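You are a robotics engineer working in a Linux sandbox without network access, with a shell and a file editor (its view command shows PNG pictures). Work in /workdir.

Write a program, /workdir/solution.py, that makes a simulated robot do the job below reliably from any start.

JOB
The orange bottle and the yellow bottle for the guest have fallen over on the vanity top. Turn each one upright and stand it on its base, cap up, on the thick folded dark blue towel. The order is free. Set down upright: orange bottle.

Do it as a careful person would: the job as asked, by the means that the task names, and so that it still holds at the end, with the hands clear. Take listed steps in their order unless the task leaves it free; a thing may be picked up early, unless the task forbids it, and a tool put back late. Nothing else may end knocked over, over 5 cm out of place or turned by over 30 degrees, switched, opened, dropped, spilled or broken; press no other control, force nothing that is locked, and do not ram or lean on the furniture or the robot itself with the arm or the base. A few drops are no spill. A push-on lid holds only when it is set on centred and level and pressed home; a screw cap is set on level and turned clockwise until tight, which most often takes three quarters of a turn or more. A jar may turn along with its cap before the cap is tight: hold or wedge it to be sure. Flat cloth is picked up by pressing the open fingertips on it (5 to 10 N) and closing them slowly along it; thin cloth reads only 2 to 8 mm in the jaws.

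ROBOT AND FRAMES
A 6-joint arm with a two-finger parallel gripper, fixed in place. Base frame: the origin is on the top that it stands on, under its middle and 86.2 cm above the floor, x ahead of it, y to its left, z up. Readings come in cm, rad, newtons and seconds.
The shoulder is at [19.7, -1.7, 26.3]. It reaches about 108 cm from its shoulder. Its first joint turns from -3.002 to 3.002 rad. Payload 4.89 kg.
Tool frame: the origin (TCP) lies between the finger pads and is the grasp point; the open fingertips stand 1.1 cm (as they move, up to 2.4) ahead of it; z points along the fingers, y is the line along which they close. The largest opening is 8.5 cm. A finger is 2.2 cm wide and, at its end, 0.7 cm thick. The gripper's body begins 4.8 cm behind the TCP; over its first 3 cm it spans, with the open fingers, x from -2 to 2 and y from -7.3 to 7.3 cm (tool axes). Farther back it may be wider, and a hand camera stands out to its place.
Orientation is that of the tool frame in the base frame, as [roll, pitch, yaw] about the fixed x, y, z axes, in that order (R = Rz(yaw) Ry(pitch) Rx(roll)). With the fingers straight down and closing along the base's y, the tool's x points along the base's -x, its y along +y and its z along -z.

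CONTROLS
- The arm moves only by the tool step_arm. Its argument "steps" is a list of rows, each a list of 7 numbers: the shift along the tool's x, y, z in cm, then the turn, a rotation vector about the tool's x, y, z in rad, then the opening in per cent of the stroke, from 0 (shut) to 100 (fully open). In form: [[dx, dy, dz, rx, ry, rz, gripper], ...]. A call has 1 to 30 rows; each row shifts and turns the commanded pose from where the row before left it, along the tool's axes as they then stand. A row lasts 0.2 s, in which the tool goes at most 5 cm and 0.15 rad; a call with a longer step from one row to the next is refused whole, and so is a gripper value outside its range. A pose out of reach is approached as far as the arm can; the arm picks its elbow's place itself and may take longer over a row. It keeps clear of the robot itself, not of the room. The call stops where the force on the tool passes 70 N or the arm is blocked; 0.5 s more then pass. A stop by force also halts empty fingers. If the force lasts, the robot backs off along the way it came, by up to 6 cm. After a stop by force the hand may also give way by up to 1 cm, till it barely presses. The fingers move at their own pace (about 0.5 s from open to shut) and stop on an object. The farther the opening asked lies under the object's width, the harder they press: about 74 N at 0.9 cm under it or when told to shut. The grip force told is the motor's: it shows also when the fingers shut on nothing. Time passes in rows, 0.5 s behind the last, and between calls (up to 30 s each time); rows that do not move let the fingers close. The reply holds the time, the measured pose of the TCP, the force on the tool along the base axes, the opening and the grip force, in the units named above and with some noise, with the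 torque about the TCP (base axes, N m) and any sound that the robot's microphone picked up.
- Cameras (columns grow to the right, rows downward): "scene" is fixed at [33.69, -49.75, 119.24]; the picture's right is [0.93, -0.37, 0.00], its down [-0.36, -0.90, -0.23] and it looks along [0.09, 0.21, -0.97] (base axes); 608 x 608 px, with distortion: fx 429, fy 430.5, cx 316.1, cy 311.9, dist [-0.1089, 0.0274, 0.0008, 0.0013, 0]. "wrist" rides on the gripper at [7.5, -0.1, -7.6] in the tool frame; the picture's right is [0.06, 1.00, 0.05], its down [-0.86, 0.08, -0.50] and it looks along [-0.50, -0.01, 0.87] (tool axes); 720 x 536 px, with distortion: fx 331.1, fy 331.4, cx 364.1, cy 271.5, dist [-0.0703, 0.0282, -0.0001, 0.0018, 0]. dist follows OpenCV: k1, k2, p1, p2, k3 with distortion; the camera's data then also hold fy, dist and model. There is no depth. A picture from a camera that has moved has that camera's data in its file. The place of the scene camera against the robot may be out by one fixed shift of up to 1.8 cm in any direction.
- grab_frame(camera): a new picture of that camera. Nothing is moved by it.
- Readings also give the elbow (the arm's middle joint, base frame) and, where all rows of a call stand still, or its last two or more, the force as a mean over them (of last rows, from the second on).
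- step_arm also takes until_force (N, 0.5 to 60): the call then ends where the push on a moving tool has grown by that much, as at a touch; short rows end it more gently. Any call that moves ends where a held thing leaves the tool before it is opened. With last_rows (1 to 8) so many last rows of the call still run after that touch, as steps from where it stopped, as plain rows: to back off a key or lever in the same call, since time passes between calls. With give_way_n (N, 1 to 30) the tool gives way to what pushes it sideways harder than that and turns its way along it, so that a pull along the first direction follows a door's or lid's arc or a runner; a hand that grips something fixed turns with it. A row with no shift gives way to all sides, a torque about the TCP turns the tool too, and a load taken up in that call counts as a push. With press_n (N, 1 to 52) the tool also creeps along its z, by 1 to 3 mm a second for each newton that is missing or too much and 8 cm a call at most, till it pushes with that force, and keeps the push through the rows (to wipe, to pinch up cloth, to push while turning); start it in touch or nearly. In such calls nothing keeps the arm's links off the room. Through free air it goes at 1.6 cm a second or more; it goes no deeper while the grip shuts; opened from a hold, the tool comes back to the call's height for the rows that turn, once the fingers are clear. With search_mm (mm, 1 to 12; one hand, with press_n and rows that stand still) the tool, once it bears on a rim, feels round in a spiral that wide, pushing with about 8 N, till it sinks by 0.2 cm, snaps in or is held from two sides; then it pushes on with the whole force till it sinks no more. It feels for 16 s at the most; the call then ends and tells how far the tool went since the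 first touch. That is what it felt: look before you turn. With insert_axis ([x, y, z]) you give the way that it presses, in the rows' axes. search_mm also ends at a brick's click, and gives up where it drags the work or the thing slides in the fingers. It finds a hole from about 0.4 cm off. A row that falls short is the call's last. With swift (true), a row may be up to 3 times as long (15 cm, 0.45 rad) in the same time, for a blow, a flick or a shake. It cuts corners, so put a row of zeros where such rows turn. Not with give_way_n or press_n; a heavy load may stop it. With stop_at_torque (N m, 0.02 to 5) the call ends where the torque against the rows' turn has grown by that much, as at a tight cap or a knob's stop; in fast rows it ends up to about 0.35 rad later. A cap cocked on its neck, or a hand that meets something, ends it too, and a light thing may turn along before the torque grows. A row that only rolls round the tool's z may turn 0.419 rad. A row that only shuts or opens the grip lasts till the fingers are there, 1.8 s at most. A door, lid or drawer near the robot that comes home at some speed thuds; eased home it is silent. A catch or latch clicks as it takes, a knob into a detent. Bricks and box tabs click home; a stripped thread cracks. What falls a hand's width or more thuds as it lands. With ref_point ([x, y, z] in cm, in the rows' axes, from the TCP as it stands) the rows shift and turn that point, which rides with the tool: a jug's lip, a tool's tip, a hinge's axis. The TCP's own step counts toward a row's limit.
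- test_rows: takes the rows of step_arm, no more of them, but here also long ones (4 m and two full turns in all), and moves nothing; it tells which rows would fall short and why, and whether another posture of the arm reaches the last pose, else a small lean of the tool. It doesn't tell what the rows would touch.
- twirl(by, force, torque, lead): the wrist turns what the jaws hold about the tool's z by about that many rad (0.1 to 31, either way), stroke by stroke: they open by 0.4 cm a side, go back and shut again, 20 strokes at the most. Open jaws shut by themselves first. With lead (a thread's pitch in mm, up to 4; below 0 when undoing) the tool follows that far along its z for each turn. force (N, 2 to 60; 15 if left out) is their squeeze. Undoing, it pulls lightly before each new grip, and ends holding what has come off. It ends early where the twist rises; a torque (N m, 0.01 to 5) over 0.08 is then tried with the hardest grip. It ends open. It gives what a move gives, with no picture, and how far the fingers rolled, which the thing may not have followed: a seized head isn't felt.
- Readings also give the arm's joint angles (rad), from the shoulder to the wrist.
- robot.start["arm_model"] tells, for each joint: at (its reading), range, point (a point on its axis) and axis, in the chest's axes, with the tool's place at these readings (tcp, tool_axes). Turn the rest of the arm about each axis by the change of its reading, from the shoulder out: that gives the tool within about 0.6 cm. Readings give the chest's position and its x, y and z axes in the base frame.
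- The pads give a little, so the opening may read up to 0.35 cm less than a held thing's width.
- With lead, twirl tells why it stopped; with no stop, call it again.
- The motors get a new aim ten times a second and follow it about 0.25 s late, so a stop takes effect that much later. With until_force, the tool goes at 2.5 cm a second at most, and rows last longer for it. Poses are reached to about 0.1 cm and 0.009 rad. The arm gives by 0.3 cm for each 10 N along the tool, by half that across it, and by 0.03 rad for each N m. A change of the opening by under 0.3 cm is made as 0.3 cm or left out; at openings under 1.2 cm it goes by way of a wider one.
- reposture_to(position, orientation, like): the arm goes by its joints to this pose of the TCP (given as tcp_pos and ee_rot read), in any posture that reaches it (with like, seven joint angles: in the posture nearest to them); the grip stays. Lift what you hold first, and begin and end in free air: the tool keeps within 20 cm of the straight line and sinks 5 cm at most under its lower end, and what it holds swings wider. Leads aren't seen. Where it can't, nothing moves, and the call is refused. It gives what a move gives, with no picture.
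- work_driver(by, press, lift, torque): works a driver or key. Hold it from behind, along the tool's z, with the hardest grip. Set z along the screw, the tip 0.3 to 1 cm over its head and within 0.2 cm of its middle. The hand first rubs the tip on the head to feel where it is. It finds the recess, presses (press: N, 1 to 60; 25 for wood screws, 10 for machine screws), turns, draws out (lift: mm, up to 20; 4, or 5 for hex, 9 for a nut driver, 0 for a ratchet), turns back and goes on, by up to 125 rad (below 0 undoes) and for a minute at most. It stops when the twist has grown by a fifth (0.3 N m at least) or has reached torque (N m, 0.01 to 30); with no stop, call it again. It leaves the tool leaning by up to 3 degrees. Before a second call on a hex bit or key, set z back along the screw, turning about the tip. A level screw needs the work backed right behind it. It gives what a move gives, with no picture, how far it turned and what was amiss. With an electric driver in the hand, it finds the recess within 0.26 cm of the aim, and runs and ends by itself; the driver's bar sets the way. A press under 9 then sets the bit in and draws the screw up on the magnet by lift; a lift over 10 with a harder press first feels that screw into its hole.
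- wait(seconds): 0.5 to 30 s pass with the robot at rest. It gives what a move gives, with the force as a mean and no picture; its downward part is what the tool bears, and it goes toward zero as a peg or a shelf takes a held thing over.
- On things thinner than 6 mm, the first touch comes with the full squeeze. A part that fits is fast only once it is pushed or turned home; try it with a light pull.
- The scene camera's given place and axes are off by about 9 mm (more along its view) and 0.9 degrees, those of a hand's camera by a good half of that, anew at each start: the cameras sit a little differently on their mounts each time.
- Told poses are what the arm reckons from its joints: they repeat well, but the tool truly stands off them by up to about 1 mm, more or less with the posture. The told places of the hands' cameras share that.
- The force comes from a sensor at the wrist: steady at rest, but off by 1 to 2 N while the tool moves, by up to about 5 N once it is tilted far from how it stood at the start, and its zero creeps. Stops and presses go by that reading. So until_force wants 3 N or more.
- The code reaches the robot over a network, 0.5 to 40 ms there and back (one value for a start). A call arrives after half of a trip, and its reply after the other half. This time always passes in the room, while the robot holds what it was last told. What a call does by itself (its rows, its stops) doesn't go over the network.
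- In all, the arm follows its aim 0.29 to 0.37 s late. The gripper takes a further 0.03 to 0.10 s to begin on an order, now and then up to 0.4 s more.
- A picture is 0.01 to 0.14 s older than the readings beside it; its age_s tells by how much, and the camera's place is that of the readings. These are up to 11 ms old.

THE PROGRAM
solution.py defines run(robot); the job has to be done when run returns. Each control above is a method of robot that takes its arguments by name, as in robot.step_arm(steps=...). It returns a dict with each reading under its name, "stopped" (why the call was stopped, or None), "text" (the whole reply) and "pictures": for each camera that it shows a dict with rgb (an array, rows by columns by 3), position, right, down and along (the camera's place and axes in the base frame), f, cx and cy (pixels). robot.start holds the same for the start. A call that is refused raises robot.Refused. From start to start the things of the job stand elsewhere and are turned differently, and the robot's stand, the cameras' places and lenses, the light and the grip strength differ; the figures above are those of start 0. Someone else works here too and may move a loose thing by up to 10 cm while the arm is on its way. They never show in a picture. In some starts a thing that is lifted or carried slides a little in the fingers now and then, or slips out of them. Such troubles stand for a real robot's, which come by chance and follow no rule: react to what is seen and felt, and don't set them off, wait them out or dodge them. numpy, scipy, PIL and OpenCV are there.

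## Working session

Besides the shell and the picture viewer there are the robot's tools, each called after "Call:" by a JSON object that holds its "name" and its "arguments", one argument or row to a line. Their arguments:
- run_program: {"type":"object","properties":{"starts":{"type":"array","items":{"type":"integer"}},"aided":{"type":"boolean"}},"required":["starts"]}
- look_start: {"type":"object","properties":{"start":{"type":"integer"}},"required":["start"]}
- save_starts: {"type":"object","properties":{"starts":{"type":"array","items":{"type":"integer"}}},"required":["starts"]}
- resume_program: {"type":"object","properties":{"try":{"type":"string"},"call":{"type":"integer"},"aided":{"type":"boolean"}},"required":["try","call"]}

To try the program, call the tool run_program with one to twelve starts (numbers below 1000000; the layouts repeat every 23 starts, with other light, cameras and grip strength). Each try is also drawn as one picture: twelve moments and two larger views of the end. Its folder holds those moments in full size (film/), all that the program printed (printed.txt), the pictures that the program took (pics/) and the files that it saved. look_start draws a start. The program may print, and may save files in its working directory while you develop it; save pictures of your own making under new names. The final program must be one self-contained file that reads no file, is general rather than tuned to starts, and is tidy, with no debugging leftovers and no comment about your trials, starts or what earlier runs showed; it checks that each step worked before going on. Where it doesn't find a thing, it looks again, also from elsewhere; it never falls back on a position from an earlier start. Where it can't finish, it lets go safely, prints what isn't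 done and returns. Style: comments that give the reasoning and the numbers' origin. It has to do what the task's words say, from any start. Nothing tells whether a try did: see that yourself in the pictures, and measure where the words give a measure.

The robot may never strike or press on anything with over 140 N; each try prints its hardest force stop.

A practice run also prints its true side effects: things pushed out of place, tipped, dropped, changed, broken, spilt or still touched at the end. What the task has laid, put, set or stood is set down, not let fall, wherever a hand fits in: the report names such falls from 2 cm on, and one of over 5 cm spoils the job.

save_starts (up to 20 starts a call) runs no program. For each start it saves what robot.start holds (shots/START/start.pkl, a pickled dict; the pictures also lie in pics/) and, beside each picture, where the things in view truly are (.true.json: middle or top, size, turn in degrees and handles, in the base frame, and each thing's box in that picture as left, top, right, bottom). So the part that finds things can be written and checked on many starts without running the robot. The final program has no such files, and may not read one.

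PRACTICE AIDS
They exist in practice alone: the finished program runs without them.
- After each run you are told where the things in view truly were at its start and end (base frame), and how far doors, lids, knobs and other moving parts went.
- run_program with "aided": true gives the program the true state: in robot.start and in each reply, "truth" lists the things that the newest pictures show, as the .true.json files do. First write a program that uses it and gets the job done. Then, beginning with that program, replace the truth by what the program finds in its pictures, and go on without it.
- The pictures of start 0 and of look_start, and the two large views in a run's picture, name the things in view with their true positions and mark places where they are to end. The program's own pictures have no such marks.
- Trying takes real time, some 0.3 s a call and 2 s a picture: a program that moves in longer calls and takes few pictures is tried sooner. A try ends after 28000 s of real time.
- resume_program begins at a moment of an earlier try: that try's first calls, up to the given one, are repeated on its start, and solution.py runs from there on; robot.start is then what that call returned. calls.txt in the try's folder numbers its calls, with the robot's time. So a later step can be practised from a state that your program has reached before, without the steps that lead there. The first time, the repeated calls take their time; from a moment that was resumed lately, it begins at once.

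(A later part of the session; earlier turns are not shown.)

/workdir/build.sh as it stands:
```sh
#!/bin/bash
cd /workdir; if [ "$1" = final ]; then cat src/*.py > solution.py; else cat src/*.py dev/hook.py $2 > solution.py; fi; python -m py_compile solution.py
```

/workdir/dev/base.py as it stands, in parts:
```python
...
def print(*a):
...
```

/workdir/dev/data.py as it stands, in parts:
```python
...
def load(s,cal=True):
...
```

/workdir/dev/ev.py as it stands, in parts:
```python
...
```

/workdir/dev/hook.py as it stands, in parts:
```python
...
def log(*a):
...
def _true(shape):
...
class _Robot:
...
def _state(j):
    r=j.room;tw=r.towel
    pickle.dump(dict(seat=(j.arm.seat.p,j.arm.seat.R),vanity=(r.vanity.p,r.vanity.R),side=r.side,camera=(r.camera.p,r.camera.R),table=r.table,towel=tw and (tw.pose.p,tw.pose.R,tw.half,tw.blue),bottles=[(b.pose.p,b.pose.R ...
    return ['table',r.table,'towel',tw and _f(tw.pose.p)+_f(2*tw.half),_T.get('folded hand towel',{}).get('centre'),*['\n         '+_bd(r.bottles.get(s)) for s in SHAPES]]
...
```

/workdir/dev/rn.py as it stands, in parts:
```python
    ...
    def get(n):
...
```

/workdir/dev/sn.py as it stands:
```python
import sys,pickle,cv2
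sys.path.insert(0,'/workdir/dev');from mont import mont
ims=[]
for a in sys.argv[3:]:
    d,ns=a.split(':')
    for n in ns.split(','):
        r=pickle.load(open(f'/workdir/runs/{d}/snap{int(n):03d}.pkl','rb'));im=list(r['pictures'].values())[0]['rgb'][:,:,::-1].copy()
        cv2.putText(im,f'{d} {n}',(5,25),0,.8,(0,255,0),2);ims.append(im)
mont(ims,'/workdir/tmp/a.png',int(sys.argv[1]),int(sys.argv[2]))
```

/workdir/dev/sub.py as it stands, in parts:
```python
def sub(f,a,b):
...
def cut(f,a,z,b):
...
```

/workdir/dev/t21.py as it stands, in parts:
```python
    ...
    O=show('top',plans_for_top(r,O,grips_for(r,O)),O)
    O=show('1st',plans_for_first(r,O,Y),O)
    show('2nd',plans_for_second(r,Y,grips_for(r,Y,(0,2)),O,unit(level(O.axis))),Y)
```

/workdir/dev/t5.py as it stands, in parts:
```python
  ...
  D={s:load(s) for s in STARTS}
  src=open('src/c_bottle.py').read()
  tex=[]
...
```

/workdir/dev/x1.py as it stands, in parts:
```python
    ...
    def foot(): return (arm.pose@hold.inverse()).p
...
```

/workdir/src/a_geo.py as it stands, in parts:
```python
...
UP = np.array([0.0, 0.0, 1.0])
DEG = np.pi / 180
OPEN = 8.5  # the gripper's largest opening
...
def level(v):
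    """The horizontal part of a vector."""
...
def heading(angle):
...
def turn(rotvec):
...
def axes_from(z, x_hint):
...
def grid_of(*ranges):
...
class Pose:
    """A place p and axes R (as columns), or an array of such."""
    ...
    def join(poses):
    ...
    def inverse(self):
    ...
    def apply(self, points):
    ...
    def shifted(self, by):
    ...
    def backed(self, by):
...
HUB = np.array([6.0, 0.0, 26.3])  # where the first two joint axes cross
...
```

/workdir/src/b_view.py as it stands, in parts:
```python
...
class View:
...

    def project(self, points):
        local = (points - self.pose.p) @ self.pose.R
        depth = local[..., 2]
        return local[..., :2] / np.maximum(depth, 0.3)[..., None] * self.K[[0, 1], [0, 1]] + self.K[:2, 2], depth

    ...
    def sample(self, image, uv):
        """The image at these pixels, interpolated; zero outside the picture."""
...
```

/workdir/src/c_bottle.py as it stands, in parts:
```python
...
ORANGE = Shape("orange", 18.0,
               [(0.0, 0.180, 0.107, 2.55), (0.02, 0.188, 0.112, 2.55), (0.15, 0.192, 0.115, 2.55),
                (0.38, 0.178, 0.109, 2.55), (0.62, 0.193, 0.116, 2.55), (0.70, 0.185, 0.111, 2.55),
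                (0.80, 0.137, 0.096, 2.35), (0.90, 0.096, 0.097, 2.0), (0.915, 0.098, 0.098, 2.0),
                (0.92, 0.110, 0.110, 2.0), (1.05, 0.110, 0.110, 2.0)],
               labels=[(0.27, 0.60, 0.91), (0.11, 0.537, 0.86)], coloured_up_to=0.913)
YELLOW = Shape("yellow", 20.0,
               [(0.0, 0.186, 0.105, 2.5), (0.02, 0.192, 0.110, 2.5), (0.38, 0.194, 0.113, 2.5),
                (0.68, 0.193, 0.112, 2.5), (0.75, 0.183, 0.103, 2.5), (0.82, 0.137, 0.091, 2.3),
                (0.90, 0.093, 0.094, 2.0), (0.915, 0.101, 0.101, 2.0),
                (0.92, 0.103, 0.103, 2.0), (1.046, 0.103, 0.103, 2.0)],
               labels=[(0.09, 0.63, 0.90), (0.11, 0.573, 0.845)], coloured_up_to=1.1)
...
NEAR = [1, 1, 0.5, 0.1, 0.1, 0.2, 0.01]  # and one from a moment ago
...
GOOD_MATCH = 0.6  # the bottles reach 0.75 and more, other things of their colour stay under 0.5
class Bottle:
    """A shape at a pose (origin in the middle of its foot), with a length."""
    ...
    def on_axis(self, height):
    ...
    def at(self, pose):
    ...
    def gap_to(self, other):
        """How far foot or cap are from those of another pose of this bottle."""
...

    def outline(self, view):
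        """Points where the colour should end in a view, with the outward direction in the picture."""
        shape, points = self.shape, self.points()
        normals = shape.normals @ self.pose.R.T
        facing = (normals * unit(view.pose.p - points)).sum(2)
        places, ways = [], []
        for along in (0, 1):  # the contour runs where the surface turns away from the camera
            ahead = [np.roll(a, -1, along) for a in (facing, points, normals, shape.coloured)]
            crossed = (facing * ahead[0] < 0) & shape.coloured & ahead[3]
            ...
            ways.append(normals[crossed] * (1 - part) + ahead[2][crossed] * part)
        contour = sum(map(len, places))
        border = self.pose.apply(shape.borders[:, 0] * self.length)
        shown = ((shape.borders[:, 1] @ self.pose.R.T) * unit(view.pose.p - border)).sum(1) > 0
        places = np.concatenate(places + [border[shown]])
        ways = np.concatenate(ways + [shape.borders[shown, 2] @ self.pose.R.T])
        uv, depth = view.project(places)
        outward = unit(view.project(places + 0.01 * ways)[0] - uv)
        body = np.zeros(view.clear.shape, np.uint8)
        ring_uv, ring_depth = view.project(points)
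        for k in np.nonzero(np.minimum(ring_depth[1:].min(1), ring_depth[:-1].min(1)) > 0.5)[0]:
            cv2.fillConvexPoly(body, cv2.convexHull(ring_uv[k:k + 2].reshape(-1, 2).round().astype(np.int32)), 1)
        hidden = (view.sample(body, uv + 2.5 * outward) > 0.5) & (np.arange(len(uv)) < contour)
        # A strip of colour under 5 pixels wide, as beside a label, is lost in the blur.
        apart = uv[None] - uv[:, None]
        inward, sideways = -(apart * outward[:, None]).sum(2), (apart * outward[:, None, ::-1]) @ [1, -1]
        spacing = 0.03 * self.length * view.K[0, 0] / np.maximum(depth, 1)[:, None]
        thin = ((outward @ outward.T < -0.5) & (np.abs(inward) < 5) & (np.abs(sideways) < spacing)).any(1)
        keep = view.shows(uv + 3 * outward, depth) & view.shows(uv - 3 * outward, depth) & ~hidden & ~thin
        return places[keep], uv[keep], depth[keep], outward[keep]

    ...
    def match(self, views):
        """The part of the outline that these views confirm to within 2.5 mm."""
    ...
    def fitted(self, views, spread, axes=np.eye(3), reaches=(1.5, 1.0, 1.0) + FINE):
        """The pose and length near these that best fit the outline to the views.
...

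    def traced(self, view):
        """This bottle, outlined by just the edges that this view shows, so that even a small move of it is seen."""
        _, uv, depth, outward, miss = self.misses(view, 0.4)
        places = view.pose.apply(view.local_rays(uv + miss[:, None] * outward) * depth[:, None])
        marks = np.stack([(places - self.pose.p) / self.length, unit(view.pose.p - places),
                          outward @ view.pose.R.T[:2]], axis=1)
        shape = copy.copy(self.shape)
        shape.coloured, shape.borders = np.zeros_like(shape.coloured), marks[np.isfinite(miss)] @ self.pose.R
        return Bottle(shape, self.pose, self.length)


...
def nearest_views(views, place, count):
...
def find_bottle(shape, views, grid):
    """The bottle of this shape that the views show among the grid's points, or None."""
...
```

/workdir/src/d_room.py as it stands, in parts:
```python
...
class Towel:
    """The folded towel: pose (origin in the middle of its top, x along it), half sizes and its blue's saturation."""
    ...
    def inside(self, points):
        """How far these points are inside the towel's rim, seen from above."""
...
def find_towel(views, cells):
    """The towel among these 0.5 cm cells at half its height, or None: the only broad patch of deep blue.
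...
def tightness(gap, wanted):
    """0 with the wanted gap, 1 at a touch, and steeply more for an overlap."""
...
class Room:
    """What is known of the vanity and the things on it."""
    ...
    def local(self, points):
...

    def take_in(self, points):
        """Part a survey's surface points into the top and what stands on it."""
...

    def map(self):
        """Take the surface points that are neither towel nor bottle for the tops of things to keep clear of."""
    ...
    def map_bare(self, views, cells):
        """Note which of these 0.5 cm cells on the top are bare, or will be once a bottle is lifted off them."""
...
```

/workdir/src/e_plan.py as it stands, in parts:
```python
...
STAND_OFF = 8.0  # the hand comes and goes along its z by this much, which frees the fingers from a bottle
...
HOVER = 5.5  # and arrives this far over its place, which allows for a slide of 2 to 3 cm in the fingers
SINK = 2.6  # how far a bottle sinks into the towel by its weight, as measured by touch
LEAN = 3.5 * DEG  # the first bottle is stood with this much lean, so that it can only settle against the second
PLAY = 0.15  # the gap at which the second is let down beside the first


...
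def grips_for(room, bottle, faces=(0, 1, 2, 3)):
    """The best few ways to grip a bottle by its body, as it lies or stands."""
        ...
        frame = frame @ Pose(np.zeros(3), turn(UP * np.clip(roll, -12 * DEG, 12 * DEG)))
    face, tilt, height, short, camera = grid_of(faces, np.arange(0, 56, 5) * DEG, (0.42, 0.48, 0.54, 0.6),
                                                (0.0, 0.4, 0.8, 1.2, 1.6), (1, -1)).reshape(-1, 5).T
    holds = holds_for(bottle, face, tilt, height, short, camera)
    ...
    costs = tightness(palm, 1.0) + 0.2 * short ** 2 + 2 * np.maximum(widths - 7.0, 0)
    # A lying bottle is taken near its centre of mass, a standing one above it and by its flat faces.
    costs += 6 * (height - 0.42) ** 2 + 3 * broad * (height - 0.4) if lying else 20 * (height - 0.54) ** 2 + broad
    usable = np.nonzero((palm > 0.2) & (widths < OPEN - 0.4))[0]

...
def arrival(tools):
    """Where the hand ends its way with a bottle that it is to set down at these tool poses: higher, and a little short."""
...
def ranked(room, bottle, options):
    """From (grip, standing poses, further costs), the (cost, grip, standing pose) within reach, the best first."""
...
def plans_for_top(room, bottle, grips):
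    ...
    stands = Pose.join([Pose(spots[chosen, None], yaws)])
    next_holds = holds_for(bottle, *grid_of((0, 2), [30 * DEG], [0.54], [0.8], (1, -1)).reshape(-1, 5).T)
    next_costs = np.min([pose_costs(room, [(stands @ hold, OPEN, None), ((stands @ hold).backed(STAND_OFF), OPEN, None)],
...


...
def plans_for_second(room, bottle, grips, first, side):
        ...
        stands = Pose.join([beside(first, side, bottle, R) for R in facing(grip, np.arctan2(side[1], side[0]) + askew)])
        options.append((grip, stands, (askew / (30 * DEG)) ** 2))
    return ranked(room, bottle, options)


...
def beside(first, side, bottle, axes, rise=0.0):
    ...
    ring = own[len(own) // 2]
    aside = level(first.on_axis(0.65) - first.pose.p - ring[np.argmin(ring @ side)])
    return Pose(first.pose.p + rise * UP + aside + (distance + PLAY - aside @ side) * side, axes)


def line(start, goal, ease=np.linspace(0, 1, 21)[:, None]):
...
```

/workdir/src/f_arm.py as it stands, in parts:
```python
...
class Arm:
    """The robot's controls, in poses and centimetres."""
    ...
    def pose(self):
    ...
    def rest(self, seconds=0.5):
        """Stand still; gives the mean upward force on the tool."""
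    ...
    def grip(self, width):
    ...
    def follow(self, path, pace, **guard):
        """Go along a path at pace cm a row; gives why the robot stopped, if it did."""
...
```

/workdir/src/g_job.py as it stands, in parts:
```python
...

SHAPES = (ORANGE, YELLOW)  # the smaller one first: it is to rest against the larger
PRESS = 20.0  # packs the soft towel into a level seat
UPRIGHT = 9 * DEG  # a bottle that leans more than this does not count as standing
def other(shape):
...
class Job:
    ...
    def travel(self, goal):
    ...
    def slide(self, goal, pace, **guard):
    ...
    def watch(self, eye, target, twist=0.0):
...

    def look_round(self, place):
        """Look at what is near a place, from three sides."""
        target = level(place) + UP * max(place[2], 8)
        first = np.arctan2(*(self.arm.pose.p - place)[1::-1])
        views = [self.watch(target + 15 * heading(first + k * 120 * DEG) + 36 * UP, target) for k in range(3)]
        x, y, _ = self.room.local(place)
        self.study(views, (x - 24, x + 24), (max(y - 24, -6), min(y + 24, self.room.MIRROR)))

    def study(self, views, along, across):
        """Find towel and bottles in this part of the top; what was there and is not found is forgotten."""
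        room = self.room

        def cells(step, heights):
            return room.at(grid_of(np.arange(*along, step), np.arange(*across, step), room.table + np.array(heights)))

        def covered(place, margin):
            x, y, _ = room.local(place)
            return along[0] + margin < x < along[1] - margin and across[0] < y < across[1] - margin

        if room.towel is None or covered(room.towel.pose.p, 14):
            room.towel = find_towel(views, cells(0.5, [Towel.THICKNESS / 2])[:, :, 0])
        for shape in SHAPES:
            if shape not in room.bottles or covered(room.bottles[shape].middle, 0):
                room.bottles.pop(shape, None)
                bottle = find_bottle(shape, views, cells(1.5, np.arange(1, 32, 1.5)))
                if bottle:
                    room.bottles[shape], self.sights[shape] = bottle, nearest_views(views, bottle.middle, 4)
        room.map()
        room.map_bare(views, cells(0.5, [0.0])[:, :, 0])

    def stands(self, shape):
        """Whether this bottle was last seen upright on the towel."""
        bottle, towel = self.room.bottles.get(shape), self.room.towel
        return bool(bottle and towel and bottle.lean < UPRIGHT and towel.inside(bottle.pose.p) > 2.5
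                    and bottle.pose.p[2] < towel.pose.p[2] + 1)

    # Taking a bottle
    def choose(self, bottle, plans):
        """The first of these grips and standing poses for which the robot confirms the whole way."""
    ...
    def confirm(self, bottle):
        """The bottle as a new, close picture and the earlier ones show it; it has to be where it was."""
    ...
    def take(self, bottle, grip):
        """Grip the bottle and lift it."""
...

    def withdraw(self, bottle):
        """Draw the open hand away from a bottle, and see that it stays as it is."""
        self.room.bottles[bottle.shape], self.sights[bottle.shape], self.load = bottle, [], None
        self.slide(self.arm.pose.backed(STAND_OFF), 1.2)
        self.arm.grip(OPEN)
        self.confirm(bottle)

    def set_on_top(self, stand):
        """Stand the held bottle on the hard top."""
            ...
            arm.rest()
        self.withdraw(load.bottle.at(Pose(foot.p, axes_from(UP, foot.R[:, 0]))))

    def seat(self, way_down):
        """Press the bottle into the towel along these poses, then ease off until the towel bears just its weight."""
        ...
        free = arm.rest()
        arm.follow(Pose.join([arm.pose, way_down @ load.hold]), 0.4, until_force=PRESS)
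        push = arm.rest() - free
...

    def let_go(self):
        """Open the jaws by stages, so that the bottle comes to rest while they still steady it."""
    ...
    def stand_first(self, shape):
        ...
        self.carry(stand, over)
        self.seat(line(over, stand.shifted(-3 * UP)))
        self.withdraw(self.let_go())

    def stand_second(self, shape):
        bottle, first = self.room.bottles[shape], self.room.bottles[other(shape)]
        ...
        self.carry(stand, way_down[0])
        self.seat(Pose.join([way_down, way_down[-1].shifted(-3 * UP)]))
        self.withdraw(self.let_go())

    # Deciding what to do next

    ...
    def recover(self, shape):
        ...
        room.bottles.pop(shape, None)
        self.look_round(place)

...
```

```bash
cd /workdir && cat > dev/xj.py <<'E'
def mkjob(robot,path):
    global R_,arm
    R_=_Robot(robot);j=Job.__new__(Job);j.arm=arm=Arm(R_);d=pickle.load(open(path,'rb'));r=j.room=Room.__new__(Room)
    r.vanity=Pose(*d['vanity']);r.side=d['side'];r.camera=Pose(*d['camera']);r.table=d['table'];t=d['towel'];r.towel=Towel(Pose(t[0],t[1]),t[2],t[3])
    r.bottles={s:Bottle(s,Pose(b[0],b[1]),b[2]) for s,b in zip((ORANGE,YELLOW),d['bottles'])};r.points=d['points'];r.bare=d['bare'];r.map();arm.seat=Pose(*d['seat'])
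    j.sights={s:[] for s in SHAPES};j.load=None;j.calibrated=True;return j
def mv(g,pace=1,**k): return arm.follow(line(arm.pose,g),pace,**k)
def to_spot(j,S,u,v):
    r=j.room;b=r.bottles[S];yaws=turn(np.outer(np.arange(0,360,12)*DEG,UP))
    st=Pose(r.towel.pose.apply(np.array([u,v,0.])),yaws)
    g,s=j.choose(b,ranked(r,b,[(g,st.shifted(-SINK*UP),np.zeros(30)) for g in grips_for(r,b,(0,2))]))
    j.take(b,g);j.travel(arrival(s@j.load.hold));return s.shifted(SINK*UP)
E
cat > dev/x13.py <<'E'
def run(robot):
  try:
    j=mkjob(robot,'/workdir/runs/030_start14/room012.pkl')
    top=to_spot(j,YELLOW,4,0);hold=j.load.hold
    mv(top.shifted(2*UP)@hold,1);f0=arm.rest(3)
    def z(): return (arm.pose@hold.inverse()).p[2]-top.p[2]
    out=[];h=2.0
    while h>-4:
        h-=.3
        mv(top.shifted(h*UP)@hold,.0101) if 0 else R_.step_arm(steps=[list(arm.pose.R.T@(-.01*UP))+[0,0,0,0]]*30)
        f=arm.rest()-f0;out.append('%.2f:%.1f'%(z(),f))
        if f>9: break
    log('SLOW',*out,'W',j.load.weight,_T['folded hand towel'])
    out=[]
    for k in range(4): out.append('%.1f'%(arm.rest(3)-f0))
    log('REST',*out)
    for d,n in ((.01,10),(-.01,10),(.1,1),(-.1,1),(.3,1),(-.3,1),(.01,30),(-.01,30)):
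        R_.step_arm(steps=[list(arm.pose.R.T@(d*UP))+[0,0,0,0]]*n);f=arm.rest(2)-f0;log('STEP',d,n,z(),f)
  except Exception: log(traceback.format_exc())
E
./build.sh dev "dev/xj.py dev/x13.py"
```

```text
(no output)
```

Call:
{"name": "run_program", "arguments": {
  "starts": [14],
  "aided": true
}}

```text
start 14: the program ran to its end; ended at 231 s after 74 calls; force stops 0; side effects: spare shampoo is still touched; picture: runs/031_start14/film.png
truly, at the start (base frame, cm): shower gel bottle middle [59.3, 16.6, 1.2], turned 92.0 degrees; folded hand towel middle [40.1, 6.5, 1.6]; junior shampoo bottle middle [102.0, 37.9, 17.7], turned -175.0 degrees
truly, at the end (base frame, cm): shower gel bottle middle [59.3, 16.6, 1.2], turned 92.0 degrees; folded hand towel middle [40.2, 6.8, 1.3]; junior shampoo bottle middle [40.5, 13.0, 11.6], turned 83.0 degrees; junior shampoo bottle flip lid middle [40.5, 13.7, 22.2], turned to -0.0 degrees (shut 0.0, open 150.0); shower gel bottle flip lid middle [49.6, 16.2, 1.2], turned to 0.0 degrees (shut 0.0, open 150.0); face cloth middle [41.5, 40.2, -0.6], its own corners [[54.4, 56.4, -0.8], [25.5, 53.8, -0.5], [28.6, 24.0, -0.7], [58.0, 27.7, -0.5]], 100% lying open; top left vanity drawer middle [46.3, 26.5, -13.4], slid to 0.0 (shut 0.0, open 64.7); measuring jug middle [12.9, 34.2, 6.7], turned 31.0 degrees
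truly, parts that move: junior shampoo bottle flip lid turns from 0 (shut) to 150 (open) degrees: -0 at the start, -0 to -0 on the way, -0 at the end; top right vanity drawer slides from 0 (shut) to 647 (open) mm: 0 at the start, 0 to 0 on the way, 0 at the end; hair dryer switch slides from 0 (shut) to 19 (open) mm: -0 at the start, -0 to -0 on the way, -0 at the end; toothbrush button slides from 0 (shut) to 2 (open) mm: -0 at the start, -0 to -0 on the way, -0 at the end; shower gel bottle flip lid turns from 0 (shut) to 150 (open) degrees: 0 at the start, 0 to 0 on the way, 0 at the end; top left vanity drawer slides from 0 (shut) to 647 (open) mm: 0 at the start, 0 to 0 on the way, 0 at the end
```

```bash
cd /workdir && python dev/ev.py 031_start14; grep SLOW runs/031_start14/log.txt
```

```text
== 031_start14
 0.0 choose cost 0.30 tilt30.0 h0.540 s1.20 cam-1 w 4.55 uv [4. 0.] yaw 174.63 
 5.4 #3 st 21 [93.81, 37.21, 22.48] F [0.2, 3.8, 0.7] w 8.52 0.00 s90 j0 
 6.4 confirm y(102,38,18) lean 1.1 L 20.2 | err(-0.0,0.1,0.2) ax(1.1,-0.5) yaw-1 true(0.1,0.5) L 20.2 
 13.6 close_on 21 tilt29.4 h0.543 s1.17 cam-1 y(102,38,18) lean 0.2 L 20.2 | err(-0.1,0.0,0.2) ax(0.5,-0.4) yaw-1 true(-0.5,0.6) L 20.2 
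 16.8 follow_trace tilt29.5 h0.542 s1.15 cam-1 y(102,38,22) lean 0.2 L 20.2 | err(-0.1,-0.0,0.2) ax(-0.0,0.2) yaw-1 true(0.0,0.0) L 20.2 
 175.3 SLOW 1.71:-0.3 1.49:0.2 1.22:-0.3 0.96:-0.8 0.68:-0.5 0.43:-0.7 0.21:-0.3 -0.07:0.1 -0.33:0.0 -0.60:0.5 -0.86:-0.9 -1.06:0.9 -1.39:0.9 -1.56:1.8 -1.88:1.6 -2.14:2.9 -2.32:4.8 -2.56:7.
 189.4 REST 9.1 9.1 9.1 9.1 
 194.5 STEP 0.01 10 -2.74 9.05 
 199.7 STEP -0.01 10 -2.74 9.09 
 203.0 STEP 0.10 1 -2.67 8.28 
 206.4 STEP -0.10 1 -2.75 8.64 
 209.7 STEP 0.30 1 -2.53 5.92 
 213.1 STEP -0.30 1 -2.75 8.70 
 222.2 STEP 0.01 30 -2.56 5.45 
 231.4 STEP -0.01 30 -2.72 8.41 
 175.3 SLOW 1.71:-0.3 1.49:0.2 1.22:-0.3 0.96:-0.8 0.68:-0.5 0.43:-0.7 0.21:-0.3 -0.07:0.1 -0.33:0.0 -0.60:0.5 -0.86:-0.9 -1.06:0.9 -1.39:0.9 -1.56:1.8 -1.88:1.6 -2.14:2.9 -2.32:4.8 -2.56:7.0 -2.73:9.1 W 3.45 {'name': 'folded hand towel', 'centre': [40.2, 6.9, 1.3], 'corners': [[48.6, -5.9, -0.2], [49.0, 19.0, 1.3], [31.6, 19.3, 1.1], [31.3, -5.5, -0.2]], 'top_z': 4.6, '_n': 54}
```

```bash
cd /workdir
grep -n "snap\|close_on\|follow" runs/030_start9/log.txt | sed -n '34,52p' | cut -c1-70; grep -n "snap\|close_on" runs/030_start8/log.txt | tail -8 | cut -c1-60;  python dev/sn.py 3 480 030_start14:14,19,20,22 030_start9:35,36
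```

```text
115: 144.1     snap 27 wrist
116: 144.1 follow_trace tilt10.7 h0.422 s0.52 cam+1 o(65,3,17) lean 1.
119: 147.3     snap 28 wrist
120: 147.3 follow_trace tilt10.4 h0.423 s0.48 cam+1 o(63,6,14) lean 0.
129: 161.9     snap 29 wrist
136: 168.5     snap 30 wrist
141: 177.2     snap 31 wrist
142: 177.2 close_on 10 tilt25.0 h0.592 s0.41 cam+1 o(63,6,9) lean 0.0 
145: 181.0     snap 32 wrist
146: 181.0 follow_trace tilt25.0 h0.592 s0.41 cam+1 o(63,6,13) lean 0.
150: 189.9     snap 33 wrist
151: 189.9 follow_trace tilt23.0 h0.590 s1.58 cam+1 o(36,-4,20) lean 4
154: 192.7     snap 34 wrist
155: 192.7 follow_trace tilt22.6 h0.604 s1.52 cam+1 o(37,-1,19) lean 3
165: 207.0     snap 35 wrist
166: 207.0 follow_trace tilt24.5 h0.711 s1.17 cam+1 o(37,-1,13) lean 5
169: 210.6     snap 36 wrist
170: 210.6 follow_trace tilt26.4 h0.652 s0.55 cam+1 o(37,-2,14) lean 6
173: 214.2     snap 37 wrist
114: 138.3     snap 27 wrist
124: 152.3     snap 28 wrist
131: 160.9     snap 29 wrist
136: 167.7     snap 30 wrist
137: 167.7 close_on 0 tilt25.0 h0.592 s0.40 cam+1 o(52,27,9)
145: 182.3     snap 31 wrist
148: 186.1     snap 32 wrist
151: 190.1     snap 33 wrist
```

View /workdir/tmp/a.png

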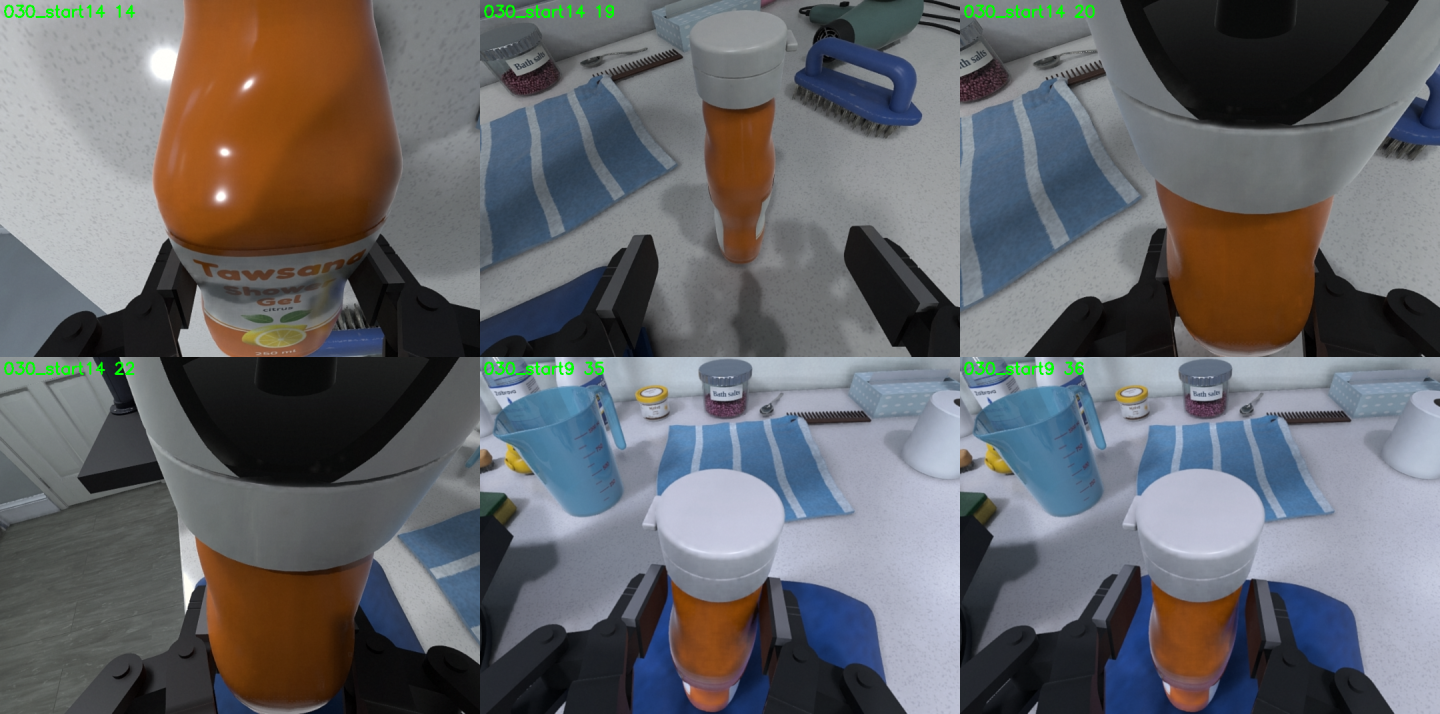

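```bash
cd /workdir && sed -n '138,166p' runs/030_start9/log.txt | grep '#' | sed 's/q \[.*\]//' | cut -c1-130; sed -n '134,141p' runs/030_start8/log.txt | grep '#' | sed 's/q \[.*\]//' | cut -c1-130; python dev/sn.py 3 480 030_start9:31,32,33; python - <<'E'
import json,glob
f=sorted(glob.glob('/workdir/shots/9/pics/*scene*.true.json'))[0]
d=json.load(open(f))
for t in (d if isinstance(d,list) else d.get('things',d)):
    if 'bottle' in str(t.get('name')) or 'towel' in str(t.get('name')): print(t)
E
```

```text
 174.5     #109 step_arm 26 {'until_force': 7} [62.92, 6.4, 10.3] F [1.2, 1.5, -0.9] w 8.53 0.20  s0 j0 
 175.5     #110 wait 0 {'seconds': 0.5} [62.92, 6.4, 10.32] F [1.4, 1.57, -0.89] w 8.53 0.10  s0 j0 
 177.2     #111 step_arm 3  [62.94, 6.41, 10.34] F [1.36, 1.62, -0.74] w 4.32 67.40  s0 j0 
 180.0     #113 step_arm 7  [62.88, 6.33, 14.27] F [1.4, 1.3, -4.7] w 4.29 68.00  s1 j0 
 181.0     #114 wait 0 {'seconds': 0.5} [62.88, 6.33, 14.27] F [1.52, 1.26, -4.85] w 4.29 67.60  s1 j0 
 187.8     #116 step_arm 30  [36.28, -5.11, 24.18] F [2.6, -2.7, -1.4] w 4.29 67.40  s2 j0 
 188.9     #117 step_arm 2  [35.93, -5.25, 21.51] F [1.8, -2.4, -1.4] w 4.29 67.60  s2 j0 
 189.9     #118 wait 0 {'seconds': 0.5} [35.93, -5.26, 21.52] F [1.83, -2.52, -1.45] w 4.29 67.10  s2 j0 
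 191.7     #120 step_arm 5  [36.42, -2.5, 21.4] F [2.0, -2.8, -1.9] w 4.29 67.20  s3 j0 
 192.7     #121 wait 0 {'seconds': 0.5} [36.42, -2.51, 21.41] F [1.96, -2.85, -1.86] w 4.29 67.20  s3 j0 
 193.9     #123 wait 0 {'seconds': 0.5} [36.42, -2.51, 21.41] F [2.0, -2.88, -1.82] w 4.29 67.60  s3 j0 
 198.1     #124 step_arm 29 {'until_force': 20.0} [36.33, -2.48, 16.29] F [1.9, -2.8, 11.3] w 4.29 67.10  s4 j0 stopped in row 18:
 199.1     #125 wait 0 {'seconds': 0.5} [36.33, -2.47, 16.29] F [2.16, -2.84, 10.89] w 4.29 67.80  s4 j0 
 200.3     #126 step_arm 3  [36.4, -2.44, 16.69] F [2.2, -3.1, 3.2] w 4.29 67.70  s4 j0 
 201.4     #127 wait 0 {'seconds': 0.5} [36.4, -2.44, 16.69] F [2.07, -3.05, 3.44] w 4.29 68.20  s4 j0 
 202.2     #128 step_arm 1  [36.37, -2.43, 16.81] F [2.2, -2.9, 2.6] w 4.29 67.70  s4 j0 
 203.3     #129 wait 0 {'seconds': 0.5} [36.37, -2.43, 16.81] F [2.12, -2.91, 2.5] w 4.29 67.40  s4 j0 
 204.9     #130 step_arm 3  [36.37, -2.44, 16.8] F [2.17, -2.9, 1.73] w 4.67 0.00  s4 j0 
 207.0     #131 wait 0 {'seconds': 1.5} [36.38, -2.44, 16.8] F [2.14, -2.89, 1.76] w 4.67 0.00  s4 j0 
 166.1     #106 wait 0 {'seconds': 0.5} [51.95, 26.94, 10.27] F [-0.51, -1.18, 0.18] w 8.53 0.10  s0 j0 
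 167.7     #107 step_arm 3  [51.95, 26.93, 10.27] F [-0.48, -1.2, 0.37] w 4.25 46.60  s0 j0 
 170.4     #109 step_arm 7  [52.0, 27.02, 14.36] F [-0.8, -1.0, -0.4] w 4.12 46.90  s0 j0 
 171.4     #110 wait 0 {'seconds': 0.5} [52.0, 27.02, 14.36] F [-0.7, -0.97, -0.36] w 4.12 47.40  s0 j0 
 173.3     #111 step_arm 3  [52.0, 27.04, 14.39] F [-0.56, -1.07, -0.93] w 8.53 0.10  s0 j0 
{'name': 'shower gel bottle', 'centre': [65.3, 10.3, 2.7], 'size': [7.2, 4.5, 18.7], 'yaw': -90.0, 'tilt': 90, 'foot_top_z': [-1.2, 6.6], 'box': [271, 315, 326, 406]}
{'name': 'folded hand towel', 'centre': [39.7, -1.8, 1.7], 'corners': [[49.6, -13.2, 3.4], [53.8, 3.7, 3.4], [29.8, 9.6, 3.4], [25.7, -7.3, 3.4]], 'top_z': 4.6, 'box': [154, 225, 243, 338]}
{'name': 'junior shampoo bottle', 'centre': [102.9, 21.3, 17.9], 'size': [8.1, 4.7, 20.7], 'yaw': 177.0, 'tilt': 0, 'foot_top_z': [7.5, 28.3], 'box': [426, 483, 488, 538]}
{'name': 'shower gel bottle flip lid', 'centre': [55.5, 10.7, 2.7], 'handles': [[55.9, 12.9, 2.4]], 'moves': 'turns', 'axis': [0.0, 0.1, 0.99], 'pivot': [55.8, 8.6, 2.9], 'now': 0.0, 'shut_open': [0.0, 150.0], 'box': [269, 310, 290, 323]}
```

View /workdir/tmp/a.png

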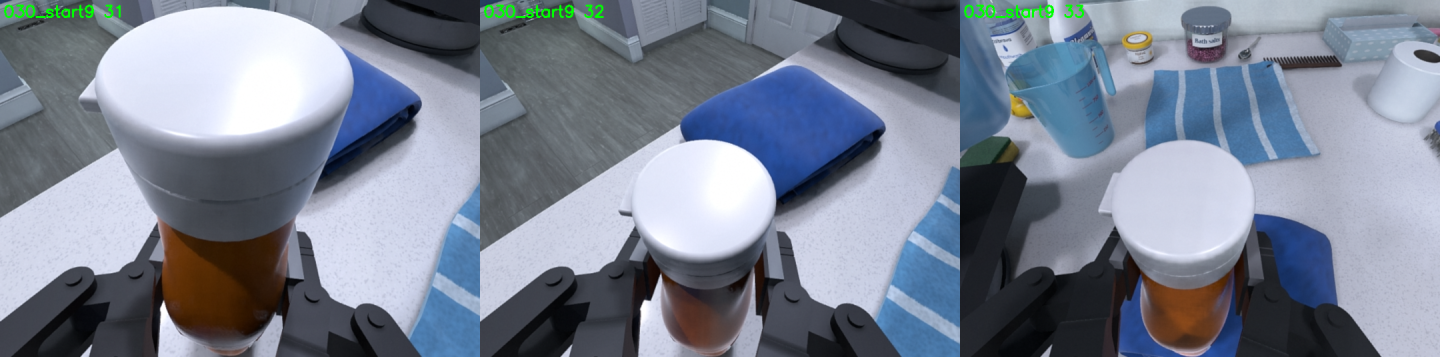

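```bash
cd /workdir && cp -r src tmp/src_030 && python - <<'E'
exec(open('/workdir/dev/sub.py').read())
# ---- view: blank out a bottle
sub('src/b_view.py','''    def project(self, points):''','''    def without(self, bottles):
        """This view, less what these bottles hide."""
        view = copy.copy(self)
        for bottle in bottles:
            view.clear = view.clear & (bottle.silhouette(self, 0.4) == 0)
        return view

    def project(self, points):''')
sub('src/c_bottle.py','''        body = np.zeros(view.clear.shape, np.uint8)
        ring_uv, ring_depth = view.project(points)
        for k in np.nonzero(np.minimum(ring_depth[1:].min(1), ring_depth[:-1].min(1)) > 0.5)[0]:
            cv2.fillConvexPoly(body, cv2.convexHull(ring_uv[k:k + 2].reshape(-1, 2).round().astype(np.int32)), 1)
        hidden = (view.sample(body, uv + 2.5 * outward) > 0.5) & (np.arange(len(uv)) < contour)
''','''        hidden = (view.sample(self.silhouette(view), uv + 2.5 * outward) > 0.5) & (np.arange(len(uv)) < contour)
''')
sub('src/c_bottle.py','''    def outline(self, view):''','''    def silhouette(self, view, margin=0.0):
        """Mask of the pixels that the bottle covers, grown by a margin."""
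        uv, depth = view.project(self.pose.apply(self.shape.rings * self.length + margin * self.shape.normals))
        mask = np.zeros(view.clear.shape, np.uint8)
        for k in np.nonzero(np.minimum(depth[1:].max(1), depth[:-1].max(1)) > 0.5)[0]:
            cv2.fillConvexPoly(mask, cv2.convexHull(uv[k:k + 2][depth[k:k + 2] > 0.5].round().astype(np.int32)), 1)
        return mask

    def outline(self, view):''')
# ---- grips
sub('src/e_plan.py','''LEAN = 3.5 * DEG  # the first bottle is stood with this much lean, so that it can only settle against the second
PLAY = 0.15  # the gap at which the second is let down beside the first
''','''LEAN = 5 * DEG  # the first bottle is stood with this much lean, so that it can only settle against the second
''')
sub('src/e_plan.py','''    face, tilt, height, short, camera = grid_of(faces, np.arange(0, 56, 5) * DEG, (0.42, 0.48, 0.54, 0.6),
''','''    heights = (0.42, 0.48, 0.54, 0.6) if lying else (0.56, 0.62, 0.68, 0.72)
    face, tilt, height, short, camera = grid_of(faces, np.arange(0, 56, 5) * DEG, heights,
''')
sub('src/e_plan.py','''    # A lying bottle is taken near its centre of mass, a standing one above it and by its flat faces.
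    costs += 6 * (height - 0.42) ** 2 + 3 * broad * (height - 0.4) if lying else 20 * (height - 0.54) ** 2 + broad
''','''    if lying:  # near its centre of mass
        costs += 6 * (height - 0.42) ** 2 + 3 * broad * (height - 0.4)
    else:  # by its flat faces at the shoulder: there it hangs plumb, and the camera sees it past the cap
        costs += 30 * (height - 0.72) ** 2 + broad + 0.5 * (camera < 0) + 0.6 * tilt ** 2
''')
sub('src/e_plan.py','grid_of((0, 2), [30 * DEG], [0.54], [0.8], (1, -1))','grid_of((0, 2), [20 * DEG], [0.72], [0.4], [1])')
sub('src/e_plan.py','''        options.append((grip, stands, (askew / (30 * DEG)) ** 2))''','''        options.append((grip, stands, (askew / (25 * DEG)) ** 2 + tightness(room.towel.inside(stands.p) - 3, 2.0)))''')
sub('src/e_plan.py','''    aside = level(first.on_axis(0.65) - first.pose.p - ring[np.argmin(ring @ side)])
    return Pose(first.pose.p + rise * UP + aside + (distance + PLAY - aside @ side) * side, axes)''','''    aside = level(first.on_axis(0.6) - first.pose.p - ring[np.argmin(ring @ side)])
    # The gap closes as its foot meets the towel, which then begins to give under the first bottle.
    gap = np.interp(rise, (0, SINK + 1, SINK + HOVER), (-0.1, 0.15, 0.8))
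    return Pose(first.pose.p + rise * UP + aside + (distance + gap - aside @ side) * side, axes)''')
# ---- job
sub('src/g_job.py','''SHAPES = (ORANGE, YELLOW)  # the smaller one first: it is to rest against the larger
PRESS = 20.0  # packs the soft towel into a level seat''','''SHAPES = (YELLOW, ORANGE)  # the broader one first: its flat face finds the surer rest against the other
PRESS = 8.0  # this much more than a bottle's weight packs the soft towel into a seat''')
sub('src/g_job.py','until_force=PRESS)','until_force=load.weight + PRESS)')
cut('src/g_job.py','''    def look_round(''','''    def stands(''','''    def look_round(self, place):
        """Look at what is near a place, from four sides."""
        target = level(place) + UP * max(place[2], 8)
        eyes = target + 22 * heading(np.arctan2(*(place - HUB)[1::-1]) + np.array([-125, -45, 45, 125]) * DEG) + 30 * UP
        if np.linalg.norm(eyes[-1] - self.arm.pose.p) < np.linalg.norm(eyes[0] - self.arm.pose.p):
            eyes = eyes[::-1]
        views = [self.watch(eye, target) for eye in eyes]
        x, y, _ = self.room.local(place)
        self.study(views, (x - 26, x + 26), (max(y - 26, -6), min(y + 26, self.room.MIRROR)))

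    def study(self, views, along, across):
        """Find bottles and towel in this part of the top; a bottle that was there and is not found is forgotten."""
        room = self.room

        def cells(step, heights):
            return room.at(grid_of(np.arange(*along, step), np.arange(*across, step), room.table + np.array(heights)))

        def covered(place, margin):
            x, y, _ = room.local(place)
            return along[0] + margin < x < along[1] - margin and across[0] < y < across[1] - margin

        for shape in SHAPES:
            known = room.bottles.get(shape)
            if known is None or covered(known.middle, 8):
                room.bottles.pop(shape, None)
                bottle = known and known.confirmed(room.sights_of(known, views))
                bottle = bottle or find_bottle(shape, views, cells(1.5, np.arange(1, 32, 1.5)))
                if bottle:
                    room.bottles[shape], self.sights[shape] = bottle, room.sights_of(bottle, views)
        views = [view.without(room.bottles.values()) for view in views]
        if room.towel is None or covered(room.towel.pose.p, 16):
            room.towel = find_towel(views, cells(0.5, [Towel.THICKNESS / 2])[:, :, 0]) or room.towel
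        room.map()
        room.map_bare(views, cells(0.5, [0.0])[:, :, 0])

''')
sub('src/c_bottle.py','''    def traced(self, view):''','''    def confirmed(self, views):
        """This bottle as the views show it, or None if it is not about where it was."""
        seen = self.fitted(views, NEAR)
        return seen if seen.gap_to(self) < 2.0 and seen.match(views) > GOOD_MATCH else None

    def traced(self, view):''')
sub('src/d_room.py','''    def take_in(self, points):''','''    def sights_of(self, bottle, views):
        """The views nearest to a bottle, less what the other bottle hides of it."""
        def distance(thing, view):
            return np.linalg.norm(level(thing.middle - view.pose.p))

        return [view.without([other for other in self.bottles.values()
                              if other.shape is not bottle.shape and distance(other, view) < distance(bottle, view)])
                for view in nearest_views(views, bottle.middle, 4)]

    def take_in(self, points):''')
cut('src/g_job.py','''    def withdraw(''','''    def set_on_top(''','''    def withdraw(self, bottle):
        """Draw the open hand away from a bottle."""
        self.room.bottles[bottle.shape], self.sights[bottle.shape], self.load = bottle, [], None
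        self.slide(self.arm.pose.backed(STAND_OFF), 1.2)
        self.arm.grip(OPEN)

''')
sub('src/g_job.py','''        self.withdraw(load.bottle.at(Pose(foot.p, axes_from(UP, foot.R[:, 0]))))
''','''        bottle = load.bottle.at(Pose(foot.p, axes_from(UP, foot.R[:, 0])))
        self.withdraw(bottle)
        self.confirm(bottle)
''')
sub('src/g_job.py','''        self.seat(line(over, stand.shifted(-3 * UP)))
        self.withdraw(self.let_go())
''','''        self.seat(line(over, stand.shifted(-3 * UP)))
        self.withdraw(self.let_go())
        self.look_round(self.room.bottles[shape].middle)
''')
sub('src/g_job.py','''        self.seat(Pose.join([way_down, way_down[-1].shifted(-3 * UP)]))
        self.withdraw(self.let_go())
''','''        self.seat(Pose.join([way_down, way_down[-1].shifted(-3 * UP)]))
        self.withdraw(self.let_go())
        self.look_round((first.middle + self.room.bottles[shape].middle) / 2)
''')
sub('src/g_job.py','''        room.bottles.pop(shape, None)
        self.look_round(place)''','''        self.look_round(place)''')
sub('dev/hook.py',"for b in map(r.bottles.get,SHAPES)]","for b in map(r.bottles.get,(ORANGE,YELLOW))]")
E
cat > dev/xt.py <<'E'
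# dev: in-hand pose from the truth
_ft=Job.follow_trace
def _ftt(self,play):
    b=_ft(self,play);t=_true(b.shape);n='shower gel bottle' if b.shape is ORANGE else 'junior shampoo bottle'
    e=self.load.bottle.at(self.arm.pose@self.load.hold.inverse())
    if t is None or _T[n]['_n']!=_S['calls']: return e
    return b.at(Pose(t.middle-.5*b.length*t.axis,axes_from(t.axis,e.pose.R[:,0])))
Job.follow_trace=_ftt
E
./build.sh dev dev/xt.py
sed -i "s/O=show('1st',plans_for_first(r,O,Y),O)/Y=show('1st',plans_for_first(r,Y,O),Y)/; s/show('2nd',plans_for_second(r,Y,grips_for(r,Y,(0,2)),O,unit(level(O.axis))),Y)/show('2nd',plans_for_second(r,O,grips_for(r,O,(0,2)),Y,unit(level(Y.axis))),O)/" dev/t21.py
python dev/t21.py 030_start14 030_start3 030_start9 030_start8 029_start1 029_start6 028_start17
```

```text
030_start14 537
   top 0.48 c0.48 tilt10 h0.42 s0.4 cam+1 w6.5 uv [ 10.  -20.4] moved 1 [-0.1  1.2  0.9  0.8  1.2  0.1] t 0.6
   1st 0.92 c0.84 tilt35 h0.72 s0.0 cam+1 w4.4 uv [ 3.5 -0.3] moved 68 [-0.2  0.4  1.9  1.4  1.6 -0.1] t 1.8
   2nd 0.31 c0.05 tilt15 h0.72 s0.0 cam+1 w3.9 uv [-3.1  0.3] moved 24 [-0.9  0.4  2.4  1.5  0.9  0.2] t 0.8
030_start3 470
   top 0.46 c0.06 tilt10 h0.42 s0.0 cam+1 w6.9 uv [-16.2 -26.6] moved 4 [-0.3  1.2  0.9  0.7  1.   0.1] t 0.5
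   1st 0.86 c0.67 tilt30 h0.72 s0.0 cam-1 w4.6 uv [3.7 0.3] moved 76 [0.1 0.3 2.  1.4 2.  2.7] t 1.4
   2nd 0.44 c0.23 tilt35 h0.72 s0.0 cam+1 w4.2 uv [-3.4 -0.3] moved 29 [-0.5  0.3  2.1  1.4  1.3  0.2] t 0.5
030_start9 328
   top 0.06 c0.03 tilt10 h0.42 s0.0 cam+1 w4.1 uv [-23.7 -15.4] moved 3 [-0.4  1.   1.3  1.   0.7  0.2] t 0.5
   1st 0.66 c0.62 tilt25 h0.72 s0.0 cam-1 w4.4 uv [3.6 0.2] moved 70 [0.2 0.3 2.3 1.9 2.5 2.3] t 2.0
   2nd 0.24 c0.02 tilt10 h0.72 s0.0 cam+1 w4.0 uv [-3.2 -0.2] moved 26 [-0.3  0.8  1.6  1.   1.7 -0. ] t 0.9
030_start8 317
   top 1.12 c0.87 tilt40 h0.48 s0.0 cam+1 w6.6 uv [17.3 11.9] moved 4 [-0.1  0.8  2.4  3.8  1.   2.5] t 0.6
   1st 1.60 c1.52 tilt35 h0.72 s0.0 cam-1 w4.4 uv [-3.5 -0.2] moved 54 [0.3 0.3 2.5 3.  2.5 1.3] t 2.0
   2nd 0.30 c0.04 tilt15 h0.72 s0.0 cam+1 w3.9 uv [3.1 0.2] moved 18 [ 0.   0.8  1.4  0.9  1.9 -0.1] t 0.8
029_start1 403
   top 0.02 c0.00 tilt10 h0.42 s0.0 cam+1 w3.9 uv [ -4.8 -27.4] moved 1 [-0.3  1.   1.4  1.1  0.6  0.2] t 0.5
   1st 0.83 c0.66 tilt30 h0.72 s0.0 cam-1 w4.5 uv [3.5 0.6] moved 65 [0.2 0.4 1.9 1.4 2.  2.8] t 2.0
   2nd 0.32 c0.02 tilt10 h0.72 s0.0 cam+1 w3.9 uv [-3.1 -0.6] moved 27 [-0.5  0.6  1.8  1.1  1.3  0.1] t 0.9
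029_start6 426
   top 0.36 c0.30 tilt10 h0.42 s0.4 cam+1 w6.4 uv [-20.3  -1.8] moved 5 [-0.4  1.2  0.9  0.8  1.2  0.1] t 0.5
   1st 0.64 c0.59 tilt20 h0.72 s0.0 cam-1 w4.4 uv [ 3.5 -0.2] moved 71 [0.3 0.4 2.1 1.6 2.5 2.5] t 1.8
   2nd 0.30 c0.02 tilt10 h0.72 s0.0 cam+1 w3.9 uv [-3.1  0.2] moved 17 [-0.3  0.8  1.5  0.9  1.6 -0. ] t 0.8
028_start17 408
   top 0.09 c0.00 tilt20 h0.42 s0.0 cam+1 w3.2 uv [ -7.1 -22. ] moved 5 [-0.2  1.   1.4  1.2  1.   0.2] t 0.6
   1st 0.74 c0.61 tilt25 h0.72 s0.0 cam-1 w3.7 uv [ 3.  -0.1] moved 62 [0.1 0.5 2.  1.5 2.3 2.6] t 2.0
   2nd 0.64 c0.07 tilt20 h0.72 s0.0 cam+1 w3.2 uv [-2.5  0.1] moved 23 [-0.5  0.7  1.8  1.2  1.5  0. ] t 0.9
```

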